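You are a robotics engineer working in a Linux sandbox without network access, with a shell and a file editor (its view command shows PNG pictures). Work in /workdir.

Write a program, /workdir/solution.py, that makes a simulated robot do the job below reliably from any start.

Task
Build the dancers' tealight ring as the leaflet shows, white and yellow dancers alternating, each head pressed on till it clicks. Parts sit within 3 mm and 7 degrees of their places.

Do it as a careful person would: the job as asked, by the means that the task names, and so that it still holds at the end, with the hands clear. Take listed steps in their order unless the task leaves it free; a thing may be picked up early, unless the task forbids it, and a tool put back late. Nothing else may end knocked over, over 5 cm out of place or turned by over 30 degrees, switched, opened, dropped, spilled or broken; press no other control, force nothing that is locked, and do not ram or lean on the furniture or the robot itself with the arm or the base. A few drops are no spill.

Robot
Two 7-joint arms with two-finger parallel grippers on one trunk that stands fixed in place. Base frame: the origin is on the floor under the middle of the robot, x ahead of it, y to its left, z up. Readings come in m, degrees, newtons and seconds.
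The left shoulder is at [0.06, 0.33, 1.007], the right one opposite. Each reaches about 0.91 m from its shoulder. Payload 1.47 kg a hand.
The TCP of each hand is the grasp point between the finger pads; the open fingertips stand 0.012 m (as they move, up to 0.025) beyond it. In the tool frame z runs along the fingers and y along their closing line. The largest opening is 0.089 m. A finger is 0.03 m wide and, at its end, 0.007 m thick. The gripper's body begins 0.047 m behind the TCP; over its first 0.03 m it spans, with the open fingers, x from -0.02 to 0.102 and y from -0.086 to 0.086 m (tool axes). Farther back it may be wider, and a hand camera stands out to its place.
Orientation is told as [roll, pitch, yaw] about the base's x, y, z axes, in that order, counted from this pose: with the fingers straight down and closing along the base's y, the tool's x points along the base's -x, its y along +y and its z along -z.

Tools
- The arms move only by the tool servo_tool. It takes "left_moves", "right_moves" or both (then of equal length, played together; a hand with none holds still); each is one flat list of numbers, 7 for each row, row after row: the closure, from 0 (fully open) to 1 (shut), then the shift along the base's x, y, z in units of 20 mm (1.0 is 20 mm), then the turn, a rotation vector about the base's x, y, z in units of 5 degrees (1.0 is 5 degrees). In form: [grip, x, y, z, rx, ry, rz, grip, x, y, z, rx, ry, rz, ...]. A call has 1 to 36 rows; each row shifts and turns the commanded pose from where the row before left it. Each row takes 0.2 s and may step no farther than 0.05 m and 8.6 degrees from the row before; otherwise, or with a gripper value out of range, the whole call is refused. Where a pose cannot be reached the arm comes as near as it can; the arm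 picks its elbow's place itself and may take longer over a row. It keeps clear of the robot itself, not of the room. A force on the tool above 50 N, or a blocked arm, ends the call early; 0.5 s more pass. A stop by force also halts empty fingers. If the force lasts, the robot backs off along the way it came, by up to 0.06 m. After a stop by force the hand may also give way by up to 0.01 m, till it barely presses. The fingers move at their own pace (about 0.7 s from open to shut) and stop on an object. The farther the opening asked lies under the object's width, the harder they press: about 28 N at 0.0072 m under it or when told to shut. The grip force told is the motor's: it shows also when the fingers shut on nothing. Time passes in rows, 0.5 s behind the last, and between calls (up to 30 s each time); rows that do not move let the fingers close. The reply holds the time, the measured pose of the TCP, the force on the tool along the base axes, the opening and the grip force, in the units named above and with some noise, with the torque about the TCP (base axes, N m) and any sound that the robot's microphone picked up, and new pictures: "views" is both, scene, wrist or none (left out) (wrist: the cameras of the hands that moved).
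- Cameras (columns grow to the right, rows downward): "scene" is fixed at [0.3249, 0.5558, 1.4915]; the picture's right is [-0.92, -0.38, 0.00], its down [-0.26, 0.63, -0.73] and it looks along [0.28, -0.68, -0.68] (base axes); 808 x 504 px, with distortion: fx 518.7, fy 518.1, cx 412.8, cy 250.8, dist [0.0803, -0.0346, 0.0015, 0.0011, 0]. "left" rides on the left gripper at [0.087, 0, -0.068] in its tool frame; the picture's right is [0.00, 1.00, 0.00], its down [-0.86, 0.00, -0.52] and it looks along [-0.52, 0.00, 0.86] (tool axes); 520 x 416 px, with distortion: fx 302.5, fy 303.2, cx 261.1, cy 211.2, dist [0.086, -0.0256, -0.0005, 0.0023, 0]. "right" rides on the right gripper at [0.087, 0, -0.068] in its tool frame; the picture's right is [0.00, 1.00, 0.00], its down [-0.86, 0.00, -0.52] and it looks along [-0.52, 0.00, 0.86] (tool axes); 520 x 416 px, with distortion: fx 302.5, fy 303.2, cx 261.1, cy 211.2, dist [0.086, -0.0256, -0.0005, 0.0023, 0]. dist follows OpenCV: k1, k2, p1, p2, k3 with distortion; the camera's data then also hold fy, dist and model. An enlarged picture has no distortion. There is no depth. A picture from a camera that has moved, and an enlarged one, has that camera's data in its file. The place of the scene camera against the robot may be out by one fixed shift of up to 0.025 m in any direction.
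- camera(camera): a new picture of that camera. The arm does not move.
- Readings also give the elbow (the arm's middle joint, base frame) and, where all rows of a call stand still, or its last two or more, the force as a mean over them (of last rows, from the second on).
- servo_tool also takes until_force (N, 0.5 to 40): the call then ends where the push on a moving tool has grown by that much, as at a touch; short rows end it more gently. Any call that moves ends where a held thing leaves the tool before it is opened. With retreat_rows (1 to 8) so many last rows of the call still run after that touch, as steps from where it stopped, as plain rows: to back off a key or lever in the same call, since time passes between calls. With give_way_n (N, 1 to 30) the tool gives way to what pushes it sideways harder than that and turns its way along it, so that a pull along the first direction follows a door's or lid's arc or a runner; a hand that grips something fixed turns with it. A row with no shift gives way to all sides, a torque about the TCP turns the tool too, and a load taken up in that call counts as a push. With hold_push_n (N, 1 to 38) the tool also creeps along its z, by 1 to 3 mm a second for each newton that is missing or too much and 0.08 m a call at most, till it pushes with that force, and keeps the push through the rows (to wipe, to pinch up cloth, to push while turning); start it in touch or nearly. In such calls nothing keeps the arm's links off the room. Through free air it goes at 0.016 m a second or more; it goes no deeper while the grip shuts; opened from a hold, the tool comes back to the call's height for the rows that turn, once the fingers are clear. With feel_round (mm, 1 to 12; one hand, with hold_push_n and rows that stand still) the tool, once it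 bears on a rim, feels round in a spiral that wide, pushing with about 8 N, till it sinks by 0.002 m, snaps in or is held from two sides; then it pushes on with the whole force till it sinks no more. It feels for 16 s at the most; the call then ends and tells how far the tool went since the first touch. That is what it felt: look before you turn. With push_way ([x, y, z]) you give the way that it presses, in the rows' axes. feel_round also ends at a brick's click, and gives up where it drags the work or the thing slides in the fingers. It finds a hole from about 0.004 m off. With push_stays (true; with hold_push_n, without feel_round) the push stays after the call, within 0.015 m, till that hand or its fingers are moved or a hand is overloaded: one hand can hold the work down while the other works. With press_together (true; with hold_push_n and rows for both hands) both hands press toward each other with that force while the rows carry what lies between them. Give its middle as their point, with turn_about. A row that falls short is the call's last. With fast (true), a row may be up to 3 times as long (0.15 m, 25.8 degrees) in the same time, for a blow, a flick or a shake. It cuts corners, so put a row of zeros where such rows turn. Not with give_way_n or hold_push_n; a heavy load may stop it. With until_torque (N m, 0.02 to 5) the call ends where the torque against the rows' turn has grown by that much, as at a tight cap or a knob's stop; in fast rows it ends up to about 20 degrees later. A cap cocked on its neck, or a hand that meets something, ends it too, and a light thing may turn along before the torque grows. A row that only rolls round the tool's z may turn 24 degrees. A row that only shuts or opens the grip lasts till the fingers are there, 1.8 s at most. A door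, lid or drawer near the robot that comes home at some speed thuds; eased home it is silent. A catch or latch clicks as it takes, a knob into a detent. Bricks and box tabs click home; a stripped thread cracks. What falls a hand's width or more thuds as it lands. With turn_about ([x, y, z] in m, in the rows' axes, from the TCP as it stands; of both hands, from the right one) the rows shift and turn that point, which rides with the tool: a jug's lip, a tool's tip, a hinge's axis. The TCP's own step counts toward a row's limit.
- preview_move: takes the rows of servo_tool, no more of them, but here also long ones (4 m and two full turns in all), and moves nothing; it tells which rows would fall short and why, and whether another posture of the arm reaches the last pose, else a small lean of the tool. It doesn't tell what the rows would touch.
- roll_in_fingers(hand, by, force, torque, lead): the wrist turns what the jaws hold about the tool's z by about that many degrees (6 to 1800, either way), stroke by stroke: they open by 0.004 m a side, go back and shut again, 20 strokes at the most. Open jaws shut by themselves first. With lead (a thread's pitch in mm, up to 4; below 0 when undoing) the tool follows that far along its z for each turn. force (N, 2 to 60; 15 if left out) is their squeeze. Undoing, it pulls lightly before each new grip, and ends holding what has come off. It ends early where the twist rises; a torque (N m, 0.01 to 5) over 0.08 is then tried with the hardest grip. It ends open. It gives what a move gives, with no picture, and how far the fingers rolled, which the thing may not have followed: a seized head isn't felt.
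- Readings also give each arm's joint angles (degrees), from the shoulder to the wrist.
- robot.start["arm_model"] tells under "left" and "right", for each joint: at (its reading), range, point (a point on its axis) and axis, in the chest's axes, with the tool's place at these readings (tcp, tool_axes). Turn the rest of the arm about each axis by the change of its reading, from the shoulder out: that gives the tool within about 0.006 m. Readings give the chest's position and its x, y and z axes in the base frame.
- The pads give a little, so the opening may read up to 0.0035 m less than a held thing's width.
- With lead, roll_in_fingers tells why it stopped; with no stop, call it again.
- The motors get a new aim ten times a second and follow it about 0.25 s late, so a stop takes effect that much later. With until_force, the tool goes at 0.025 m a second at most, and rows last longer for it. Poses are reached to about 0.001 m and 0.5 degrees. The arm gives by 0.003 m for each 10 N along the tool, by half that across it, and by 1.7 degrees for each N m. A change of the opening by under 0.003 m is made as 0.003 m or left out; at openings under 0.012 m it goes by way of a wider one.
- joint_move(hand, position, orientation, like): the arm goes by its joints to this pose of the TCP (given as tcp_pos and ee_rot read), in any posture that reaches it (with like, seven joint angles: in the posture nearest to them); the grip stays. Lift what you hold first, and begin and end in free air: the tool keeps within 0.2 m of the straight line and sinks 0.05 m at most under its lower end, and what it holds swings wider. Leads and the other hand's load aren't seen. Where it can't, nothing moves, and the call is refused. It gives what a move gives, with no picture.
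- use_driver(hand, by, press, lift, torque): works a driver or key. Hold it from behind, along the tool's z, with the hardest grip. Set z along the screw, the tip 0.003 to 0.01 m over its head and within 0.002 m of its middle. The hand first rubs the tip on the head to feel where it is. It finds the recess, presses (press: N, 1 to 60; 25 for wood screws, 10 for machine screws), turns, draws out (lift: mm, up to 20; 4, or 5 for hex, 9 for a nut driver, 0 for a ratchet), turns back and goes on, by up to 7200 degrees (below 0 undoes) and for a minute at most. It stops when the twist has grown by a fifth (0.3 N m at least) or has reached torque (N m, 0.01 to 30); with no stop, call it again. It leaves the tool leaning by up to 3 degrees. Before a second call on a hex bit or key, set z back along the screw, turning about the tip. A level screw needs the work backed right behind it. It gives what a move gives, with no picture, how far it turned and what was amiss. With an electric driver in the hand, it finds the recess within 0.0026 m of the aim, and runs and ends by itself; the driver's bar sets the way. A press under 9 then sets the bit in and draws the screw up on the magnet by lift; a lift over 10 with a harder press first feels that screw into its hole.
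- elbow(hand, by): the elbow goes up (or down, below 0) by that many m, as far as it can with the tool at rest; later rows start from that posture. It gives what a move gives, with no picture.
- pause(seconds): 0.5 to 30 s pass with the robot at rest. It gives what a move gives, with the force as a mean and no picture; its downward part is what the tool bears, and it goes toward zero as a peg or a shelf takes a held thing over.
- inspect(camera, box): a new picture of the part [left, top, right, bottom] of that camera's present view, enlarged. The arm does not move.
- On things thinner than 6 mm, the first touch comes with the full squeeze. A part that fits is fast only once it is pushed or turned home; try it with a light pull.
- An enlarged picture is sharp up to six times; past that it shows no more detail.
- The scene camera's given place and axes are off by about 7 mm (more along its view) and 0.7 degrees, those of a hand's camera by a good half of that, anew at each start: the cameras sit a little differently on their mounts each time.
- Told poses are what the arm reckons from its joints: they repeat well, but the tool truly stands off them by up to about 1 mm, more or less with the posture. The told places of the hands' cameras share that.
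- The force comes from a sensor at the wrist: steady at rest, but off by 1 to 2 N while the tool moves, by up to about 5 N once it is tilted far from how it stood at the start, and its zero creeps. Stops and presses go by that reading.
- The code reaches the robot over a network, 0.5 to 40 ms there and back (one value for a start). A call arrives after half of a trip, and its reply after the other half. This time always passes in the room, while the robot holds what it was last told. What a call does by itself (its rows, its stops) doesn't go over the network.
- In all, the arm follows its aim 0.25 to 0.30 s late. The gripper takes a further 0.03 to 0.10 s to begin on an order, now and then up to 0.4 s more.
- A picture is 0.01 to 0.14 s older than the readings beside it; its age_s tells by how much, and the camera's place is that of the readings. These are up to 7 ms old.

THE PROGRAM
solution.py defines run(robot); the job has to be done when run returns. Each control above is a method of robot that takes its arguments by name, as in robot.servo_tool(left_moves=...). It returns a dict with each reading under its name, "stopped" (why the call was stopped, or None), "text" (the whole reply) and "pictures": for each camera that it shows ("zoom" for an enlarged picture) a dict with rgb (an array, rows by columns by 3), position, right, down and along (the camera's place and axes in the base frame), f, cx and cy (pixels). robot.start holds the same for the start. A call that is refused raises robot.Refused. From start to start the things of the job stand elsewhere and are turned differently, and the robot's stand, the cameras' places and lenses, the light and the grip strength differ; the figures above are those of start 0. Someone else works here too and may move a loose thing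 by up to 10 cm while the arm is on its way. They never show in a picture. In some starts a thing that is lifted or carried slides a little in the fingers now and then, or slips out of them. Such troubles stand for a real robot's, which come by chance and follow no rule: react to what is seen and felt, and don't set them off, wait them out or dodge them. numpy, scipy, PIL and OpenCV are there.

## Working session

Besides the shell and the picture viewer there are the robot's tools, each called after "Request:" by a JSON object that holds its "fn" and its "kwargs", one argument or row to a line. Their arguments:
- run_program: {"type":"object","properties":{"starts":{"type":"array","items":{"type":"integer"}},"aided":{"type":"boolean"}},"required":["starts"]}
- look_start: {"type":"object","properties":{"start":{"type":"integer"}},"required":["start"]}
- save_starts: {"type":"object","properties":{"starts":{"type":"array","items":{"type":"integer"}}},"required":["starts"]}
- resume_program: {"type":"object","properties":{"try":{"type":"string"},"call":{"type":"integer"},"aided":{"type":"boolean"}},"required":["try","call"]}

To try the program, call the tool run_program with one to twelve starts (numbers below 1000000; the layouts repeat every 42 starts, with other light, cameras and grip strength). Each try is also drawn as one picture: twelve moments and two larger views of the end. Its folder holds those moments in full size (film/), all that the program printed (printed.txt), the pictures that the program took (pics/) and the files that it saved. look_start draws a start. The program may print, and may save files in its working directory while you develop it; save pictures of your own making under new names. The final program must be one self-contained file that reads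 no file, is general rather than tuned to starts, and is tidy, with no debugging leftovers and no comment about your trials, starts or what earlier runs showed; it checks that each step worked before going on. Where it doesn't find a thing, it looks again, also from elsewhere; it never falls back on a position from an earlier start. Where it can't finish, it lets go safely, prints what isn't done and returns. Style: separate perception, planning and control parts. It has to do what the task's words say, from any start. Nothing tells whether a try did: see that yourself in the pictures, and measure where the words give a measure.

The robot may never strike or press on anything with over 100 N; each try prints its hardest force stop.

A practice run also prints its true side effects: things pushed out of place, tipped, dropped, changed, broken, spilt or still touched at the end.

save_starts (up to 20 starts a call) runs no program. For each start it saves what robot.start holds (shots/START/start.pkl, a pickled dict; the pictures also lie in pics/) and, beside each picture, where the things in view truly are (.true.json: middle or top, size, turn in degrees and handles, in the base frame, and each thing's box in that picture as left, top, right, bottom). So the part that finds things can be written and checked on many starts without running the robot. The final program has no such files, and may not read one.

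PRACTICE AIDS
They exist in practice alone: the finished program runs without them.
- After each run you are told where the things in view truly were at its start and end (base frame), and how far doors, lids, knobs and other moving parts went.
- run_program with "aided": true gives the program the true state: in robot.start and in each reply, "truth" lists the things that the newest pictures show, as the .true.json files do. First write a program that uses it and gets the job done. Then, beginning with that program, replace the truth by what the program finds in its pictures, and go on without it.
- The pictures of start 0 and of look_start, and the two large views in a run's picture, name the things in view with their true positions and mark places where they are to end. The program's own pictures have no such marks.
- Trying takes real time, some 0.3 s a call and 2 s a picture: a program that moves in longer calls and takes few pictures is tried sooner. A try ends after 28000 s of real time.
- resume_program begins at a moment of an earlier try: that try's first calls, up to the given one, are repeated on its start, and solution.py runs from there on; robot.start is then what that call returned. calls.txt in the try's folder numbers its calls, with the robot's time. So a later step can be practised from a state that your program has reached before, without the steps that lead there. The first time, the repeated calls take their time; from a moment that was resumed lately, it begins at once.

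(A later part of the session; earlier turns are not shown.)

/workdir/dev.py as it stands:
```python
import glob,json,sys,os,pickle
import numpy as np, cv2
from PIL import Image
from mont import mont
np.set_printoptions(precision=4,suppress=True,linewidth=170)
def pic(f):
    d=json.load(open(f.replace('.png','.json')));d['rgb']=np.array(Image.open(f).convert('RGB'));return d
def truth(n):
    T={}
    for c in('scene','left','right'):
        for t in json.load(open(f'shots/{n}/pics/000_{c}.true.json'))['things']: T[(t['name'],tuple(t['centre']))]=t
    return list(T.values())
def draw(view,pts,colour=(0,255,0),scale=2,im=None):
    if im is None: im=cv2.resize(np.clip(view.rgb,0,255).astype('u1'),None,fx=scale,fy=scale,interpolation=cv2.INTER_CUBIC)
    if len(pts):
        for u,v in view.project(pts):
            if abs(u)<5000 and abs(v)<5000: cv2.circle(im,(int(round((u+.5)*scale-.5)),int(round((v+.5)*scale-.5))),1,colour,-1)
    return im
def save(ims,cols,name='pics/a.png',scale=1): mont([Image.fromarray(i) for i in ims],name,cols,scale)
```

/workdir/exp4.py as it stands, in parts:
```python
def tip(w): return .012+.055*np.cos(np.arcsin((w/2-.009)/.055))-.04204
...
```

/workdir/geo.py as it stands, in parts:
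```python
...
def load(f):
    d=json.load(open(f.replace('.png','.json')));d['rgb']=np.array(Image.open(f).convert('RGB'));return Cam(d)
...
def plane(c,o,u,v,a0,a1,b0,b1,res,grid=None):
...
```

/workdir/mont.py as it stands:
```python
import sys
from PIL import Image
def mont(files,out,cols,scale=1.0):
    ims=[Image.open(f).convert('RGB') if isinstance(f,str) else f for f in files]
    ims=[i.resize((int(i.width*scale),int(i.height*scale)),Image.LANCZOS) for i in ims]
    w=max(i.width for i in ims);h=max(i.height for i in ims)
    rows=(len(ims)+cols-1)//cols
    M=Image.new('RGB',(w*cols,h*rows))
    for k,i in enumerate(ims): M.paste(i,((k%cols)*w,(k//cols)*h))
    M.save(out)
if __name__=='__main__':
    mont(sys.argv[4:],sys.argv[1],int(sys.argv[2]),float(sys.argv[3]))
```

View /workdir/pics/a.png

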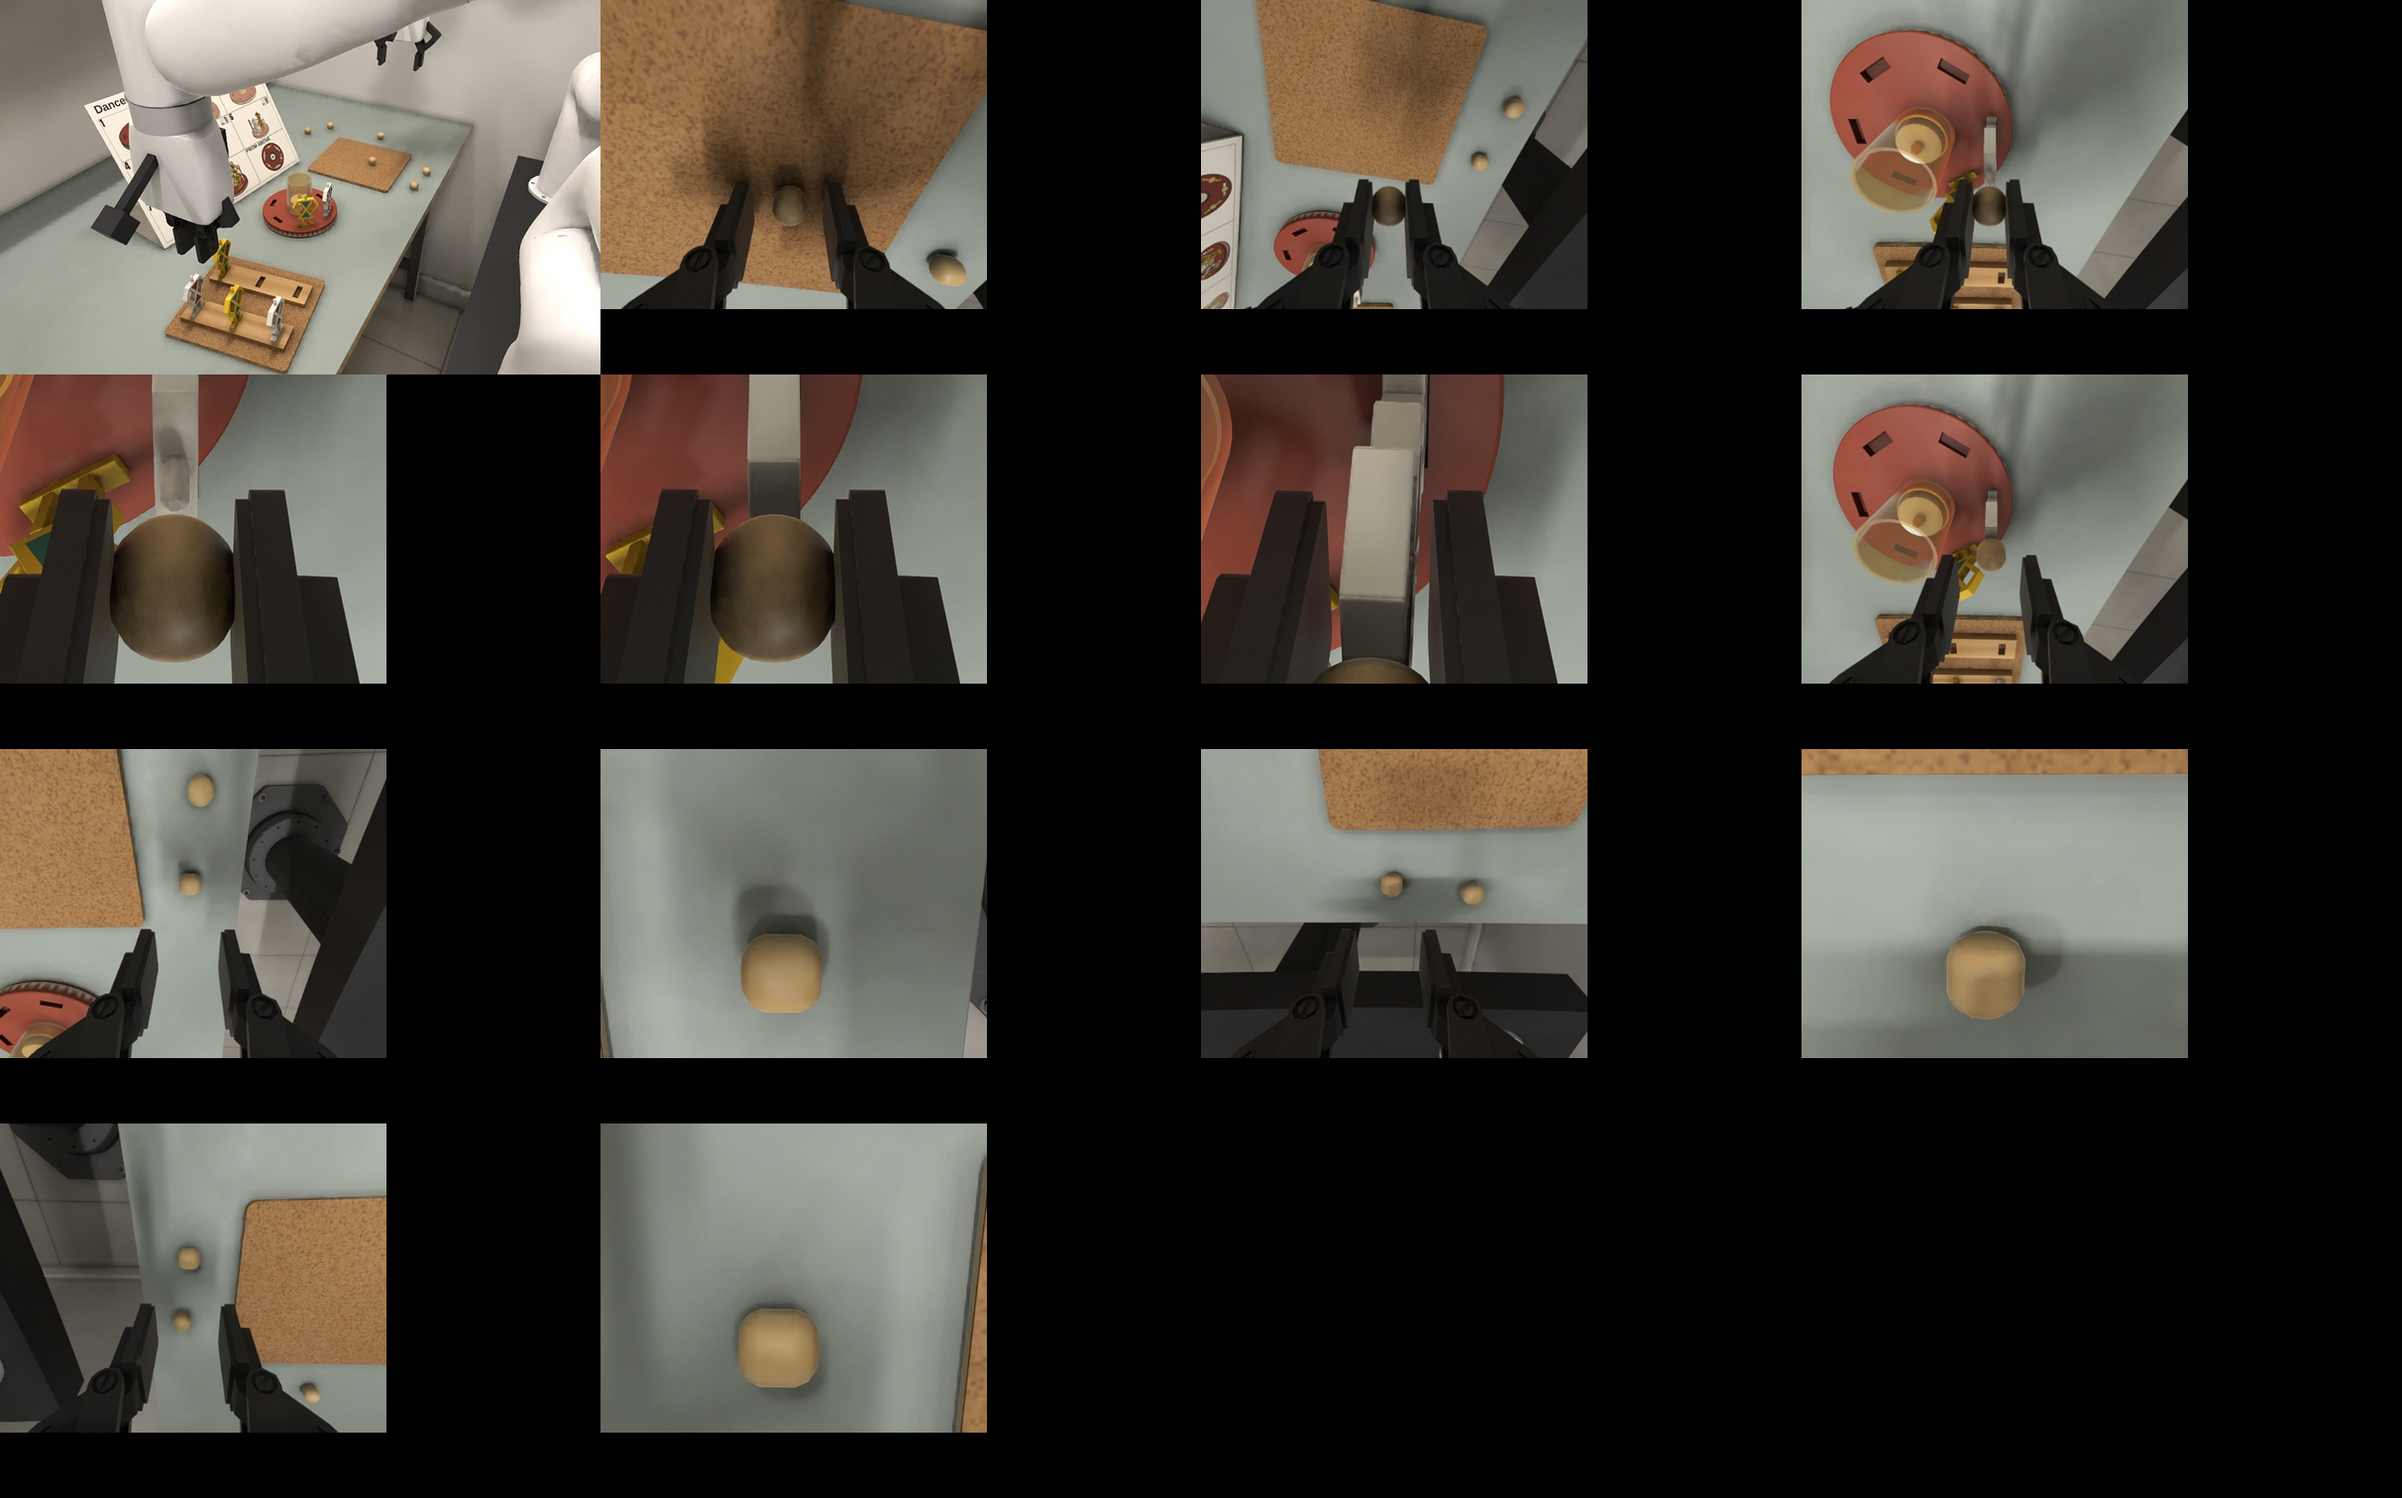

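```bash
cd /workdir
ls runs/005_start1/pics/*.png; cat runs/005_start1/printed.txt | cut -c1-200 | head -40
```

```text
runs/005_start1/pics/000_left.png
runs/005_start1/pics/000_right.png
runs/005_start1/pics/000_scene.png
runs/005_start1/pics/004_left.png
runs/005_start1/pics/005_left.png
runs/005_start1/pics/006_left.png
runs/005_start1/pics/007_left.png
runs/005_start1/pics/011_right.png
runs/005_start1/pics/012_zoom.png
runs/005_start1/pics/013_zoom.png
runs/005_start1/pics/014_zoom.png
runs/005_start1/pics/017_right.png
runs/005_start1/pics/018_zoom.png
runs/005_start1/pics/022_right.png
runs/005_start1/pics/023_zoom.png
runs/005_start1/pics/025_zoom.png
runs/005_start1/pics/037_right.png
runs/005_start1/pics/039_right.png
runs/005_start1/pics/041_right.png
runs/005_start1/pics/043_right.png
runs/005_start1/pics/046_right.png
JM left None [ 0.0002  0.     -0.0001] [3.2, -24.7, -0.7, 138.7, -0.5, 66.0, -78.1]
JM right None [ 0.0002 -0.0002  0.    ] [18.0, -18.0, 1.6, 129.8, 0.5, 68.1, 109.3]
9.4 left p [0.4044 0.3156 0.8701] err [-0.6 -0.4  0.1] [ 0.1  0.1 -0. ] w 0.0308 F [0.  0.  0.2]
10.3 left p [0.4052 0.3164 0.8302] err [0.2 0.4 0.2] [ 0.1 -0.1  0. ] w 0.0308 F [-0.1  0.   0.1]
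11.5 left p [0.405  0.3163 0.8301] err [0.  0.3 0.1] [ 0.1 -0.1  0. ] w 0.008 F [0.2 0.1 0.2]
13.1 left p [0.4046 0.3163 0.8703] err [-0.4  0.3  0.3] [ 0.1 -0.1  0. ] w 0.008 F [ 0.  -0.2 -0.1]
14.2 left p [0.4046 0.3163 0.98  ] err [-0.4  0.3  0. ] [ 0.1 -0.1  0. ] w 0.008 F [-0.2  0.2  0.1]
17.0 left p [0.4205 0.1501 0.9995] err [ 0.5  0.1 -0.5] [0.  0.  0.3] w 0.008 F [-0.1  0.2  0. ]
19.2 right p [0.4207 0.0235 0.9997] err [0.7 0.4 0.1] [ 0.4  0.2 -0.1] w 0.0887 F [ 0.4 -0.8  0.5]
22.2 left p [0.4203 0.1496 0.9994] err [ 0.3 -0.4 -0.6] [0.  0.2 0.3] w 0.008 F [-0.1  0.   0.1]
25.3 left p [0.4203 0.15   0.9998] err [ 0.3  0.  -0.2] [0. 0. 0.] w 0.008 F [ 0.  -0.1 -0.3]
28.2 left p [0.4203 0.1502 0.9992] err [ 0.3  0.2 -0.8] [ 0.1  0.1 -0. ] w 0.008 F [0. 0. 0.]
30.0 left p [0.4202 0.1496 0.9994] err [ 0.2 -0.4 -0.6] [ 0.2  0.1 -0. ] w 0.008 F [-0.1  0.   0.1]
31.8 left p [0.4204 0.1499 0.9995] err [ 0.4 -0.1 -0.5] [0.1 0.1 0.1] w 0.008 F [ 0.   0.1 -0.1]
34.6 left p [0.405  0.3164 0.9793] err [ 0.   0.4 -0.7] [-0.2 -0.2 -0.1] w 0.008 F [-0.1 -0.1  0.2]
36.0 left p [0.405  0.3163 0.8448] err [ 0.   0.3 -0.2] [ 0.2  0.  -0.2] w 0.008 F [0.1 0.1 0.3]
STOP stopped in row 6 (left hand): the force on the tool changed by as much as was asked; the commanded pose now lies on the row's line, as far along as the tool got
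37.9 left p [0.4048 0.3161 0.8302] err [-0.2  0.1  2.2] [ 0.2  0.  -0.2] w 0.008 F [ 0.  -0.2  0.3]
     ["stopped in row 6 (left hand): the force on the tool changed by as much as was asked; the commanded pose now lies on the row's line, as far along as the tool got"]
{'stopped': "stopped in row 6 (left hand): the force on the tool changed by as much as was asked; the commanded pose now lies on the row's line, as far along as the tool got", 'clock': 37.9, 'stopped 
38.9 left p [0.4048 0.3161 0.8301] err [ 0.   0.  -0.1] [0. 0. 0.] w 0.026 F [-0.3 -0.1  0.4]
40.4 left p [0.405  0.3159 0.9793] err [ 0.  -0.1 -0.7] [0. 0. 0.] w 0.026 F [ 0.2  0.1 -0.1]
45.4 left p [0.4212 0.151  0.9294] err [ 1.2  1.  -0.6] [ 0.1 -0.2  0.1] w 0.026 F [-0.1  0.   0. ]
46.5 left p [0.4211 0.1509 0.9293] err [ 1.1  0.9 -0.7] [ 0.1 -0.2  0.2] w 0.0887 F [-0.1  0.1  0.1]
47.7 left p [0.4211 0.151  0.9293] err [ 1.1  1.  -0.7] [ 0.1 -0.2  0.2] w 0.0528 F [-0.1  0.1  0.2]
48.9 left p [0.4211 0.151  0.9293] err [ 1.1  1.  -0.7] [ 0.1 -0.2  0.2] w 0.0199 F [-0.1  0.1  0.2]
49.9 left p [0.4211 0.151  0.9293] err [ 1.1  1.  -0.7] [ 0.1 -0.2  0.2] w 0.0 F [0.  0.1 0. ]
52.9 left p [0.4212 0.1509 0.9295] err [ 1.2  0.9 -0.5] [-0.1 -0.2  0.6] w 0.0199 F [-0.1  0.1  0.1]
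```

```bash
cd /workdir && python3 - <<'E'
from geo import *
from dev import *
P='runs/005_start1/pics/'
ims=[]
for f in('012_zoom','018_zoom'):
    c=load(P+f+'.png');print(c.p,c.R[:,2],c.K[0,0])
c=load(P+'012_zoom.png')
ims.append(plane(c,[.4205,.1501-.004,.9995-.082],[1,0,0],[0,0,1],-.035,.035,-.005,.092,.0001,.005))
ims.append(cv2.resize(load(P+'018_zoom.png').rgb,None,fx=1.5,fy=1.5))
save(ims,2)
E
python3 mont.py pics/b.png 3 1 runs/005_start1/pics/0{37,39,41,43,46}_right.png runs/005_start1/pics/007_left.png
```

```text
[ 0.4216 -0.0802  0.9596] [-0.0035  1.     -0.0037] 920.6
[ 0.4214 -0.0803  0.9593] [-0.0026  1.     -0.0023] 1831.3
```

View /workdir/pics/a.png

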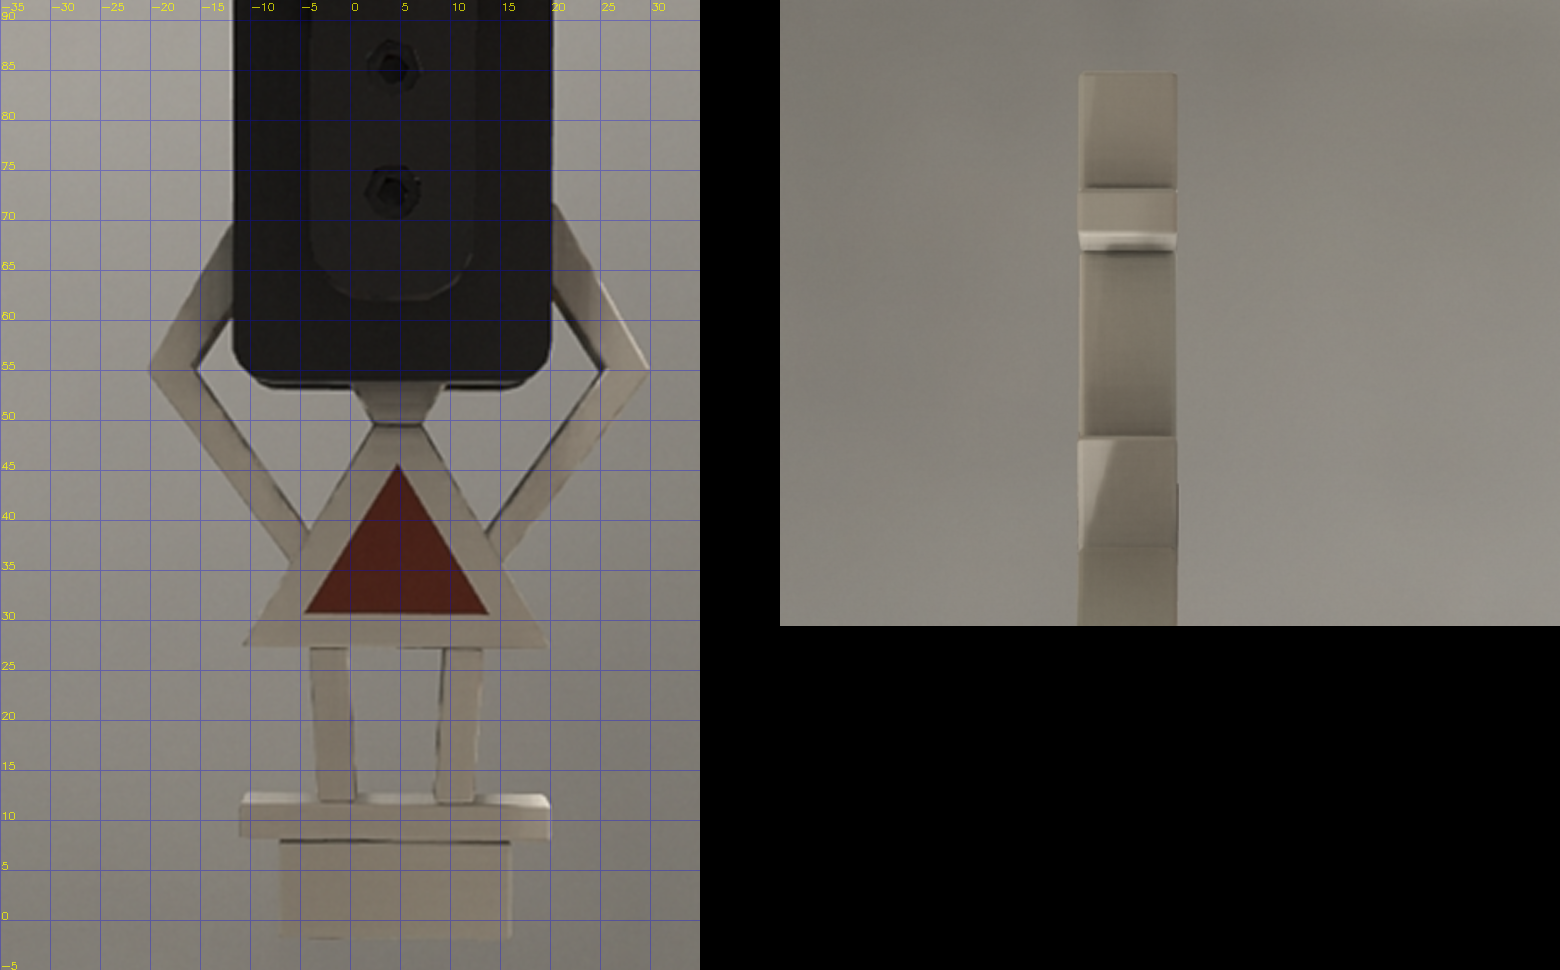

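View /workdir/pics/b.png

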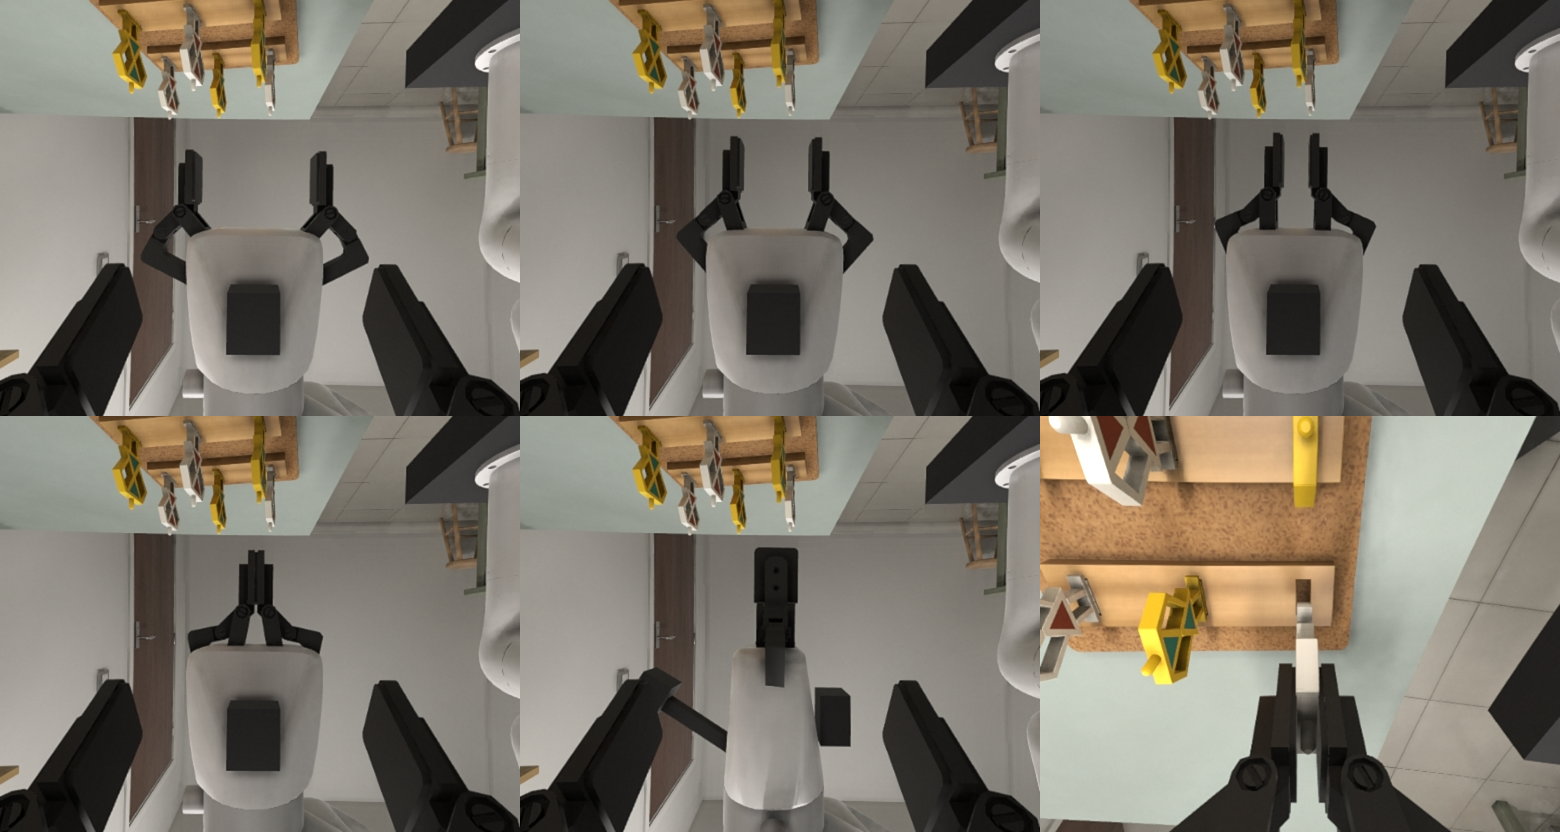

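```bash
cd /workdir && cat runs/008_start6/pics/006_zoom.json; echo; cat runs/008_start6/pics/005_right.json; echo; ls runs/008_start6/pics runs/008_start12/pics | tr '\n' ' '; python3 - <<'E'
from dev import *
ims=[]
for n in (6,12,16):
    fs=[f for f in sorted(glob.glob(f'runs/008_start{n}/pics/*.png')) if '000_' not in f and 'zoom' not in f]
    ims+=[pic(f)['rgb'] for f in fs]
save(ims,4,scale=.8)
s=pickle.load(open('shots/1/start.pkl','rb'));print(s['arm_model']['right']);print([k for k in s])
E
```

```text
{"position": [0.5994, -0.28, 1.1985], "right": [-0.0016, -1.0, -0.0029], "down": [-1.0, 0.0016, 0.003], "along": [-0.003, 0.0029, -1.0], "f": 583.3, "cx": 483.5, "cy": 392.5, "age_s": 0.05}
{"position": [0.5994, -0.28, 1.1985], "right": [-0.0017, -1.0, -0.0029], "down": [-1.0, 0.0017, 0.003], "along": [-0.003, 0.0029, -1.0], "f": 302.5, "cx": 261.1, "cy": 211.2, "fy": 303.2, "dist": [0.086, -0.0256, -0.0005, 0.0023, 0], "model": "radial", "age_s": 0.03}
runs/008_start12/pics: 000_left.json 000_left.png 000_right.json 000_right.png 000_scene.json 000_scene.png 002_left.json 002_left.png 005_right.json 005_right.png 006_zoom.json 006_zoom.png 007_zoom.json 007_zoom.png 008_zoom.json 008_zoom.png 009_zoom.json 009_zoom.png 011_right.json 011_right.png 013_right.json 013_right.png  runs/008_start6/pics: 000_left.json 000_left.png 000_right.json 000_right.png 000_scene.json 000_scene.png 002_left.json 002_left.png 005_right.json 005_right.png 006_zoom.json 006_zoom.png 007_zoom.json 007_zoom.png 008_zoom.json 008_zoom.png 009_zoom.json 009_zoom.png 011_right.json 011_right.png 014_right.json 014_right.png {'at': [-68.27, 28.6, 84.6, 104.09, -29.55, 75.07, -156.17], 'range': [[-175.0, 175.0], [-116.0, 118.0], [-175.0, 175.0], [-3.0, 181.0], [-175.0, 175.0], [-95.0, 178.0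], [-175.0, 175.0]], 'point': [[0.06, -0.33, 0.0], [0.06, -0.33, 0.0], [0.1119, -0.4603, 0.2572], [0.1621, -0.445, 0.2549], [0.496, -0.3389, 0.2318], [0.496, -0.3389, 0.2318], [0.5656, -0.3081, 0.1348]], 'axis': [[0.0, 0.0, 1.0], [0.929, 0.3702, 0.0], [0.1772, -0.4448, 0.8779], [-0.2361, 0.8468, 0.4766], [0.8835, 0.3913, -0.2575], [-0.4049, 0.9144, 0.0], [0.0002, 0.0001, -1.0]], 'slides': [False, False, False, False, False, False, False], 'tcp': [0.5656, -0.3081, -0.015], 'tool_axes': [[-1.0, -0.0009, -0.0002], [-0.0009, 1.0, 0.0001], [0.0002, 0.0001, -1.0]]}
['stopped', 'text', 'clock', 'left_tcp_pos', 'left_ee_rot', 'left_wrist_force', 'left_torque', 'left_gripper_width', 'left_grasp_force', 'left_joint angles', 'left_elbow', 'right_tcp_pos', 'right_ee_rot', 'right_wrist_force', 'right_torque', 'right_gripper_width', 'right_grasp_force', 'right_joint angles', 'right_elbow', 'chest position', 'chest axes', 'pictures', 'arm_model']
```

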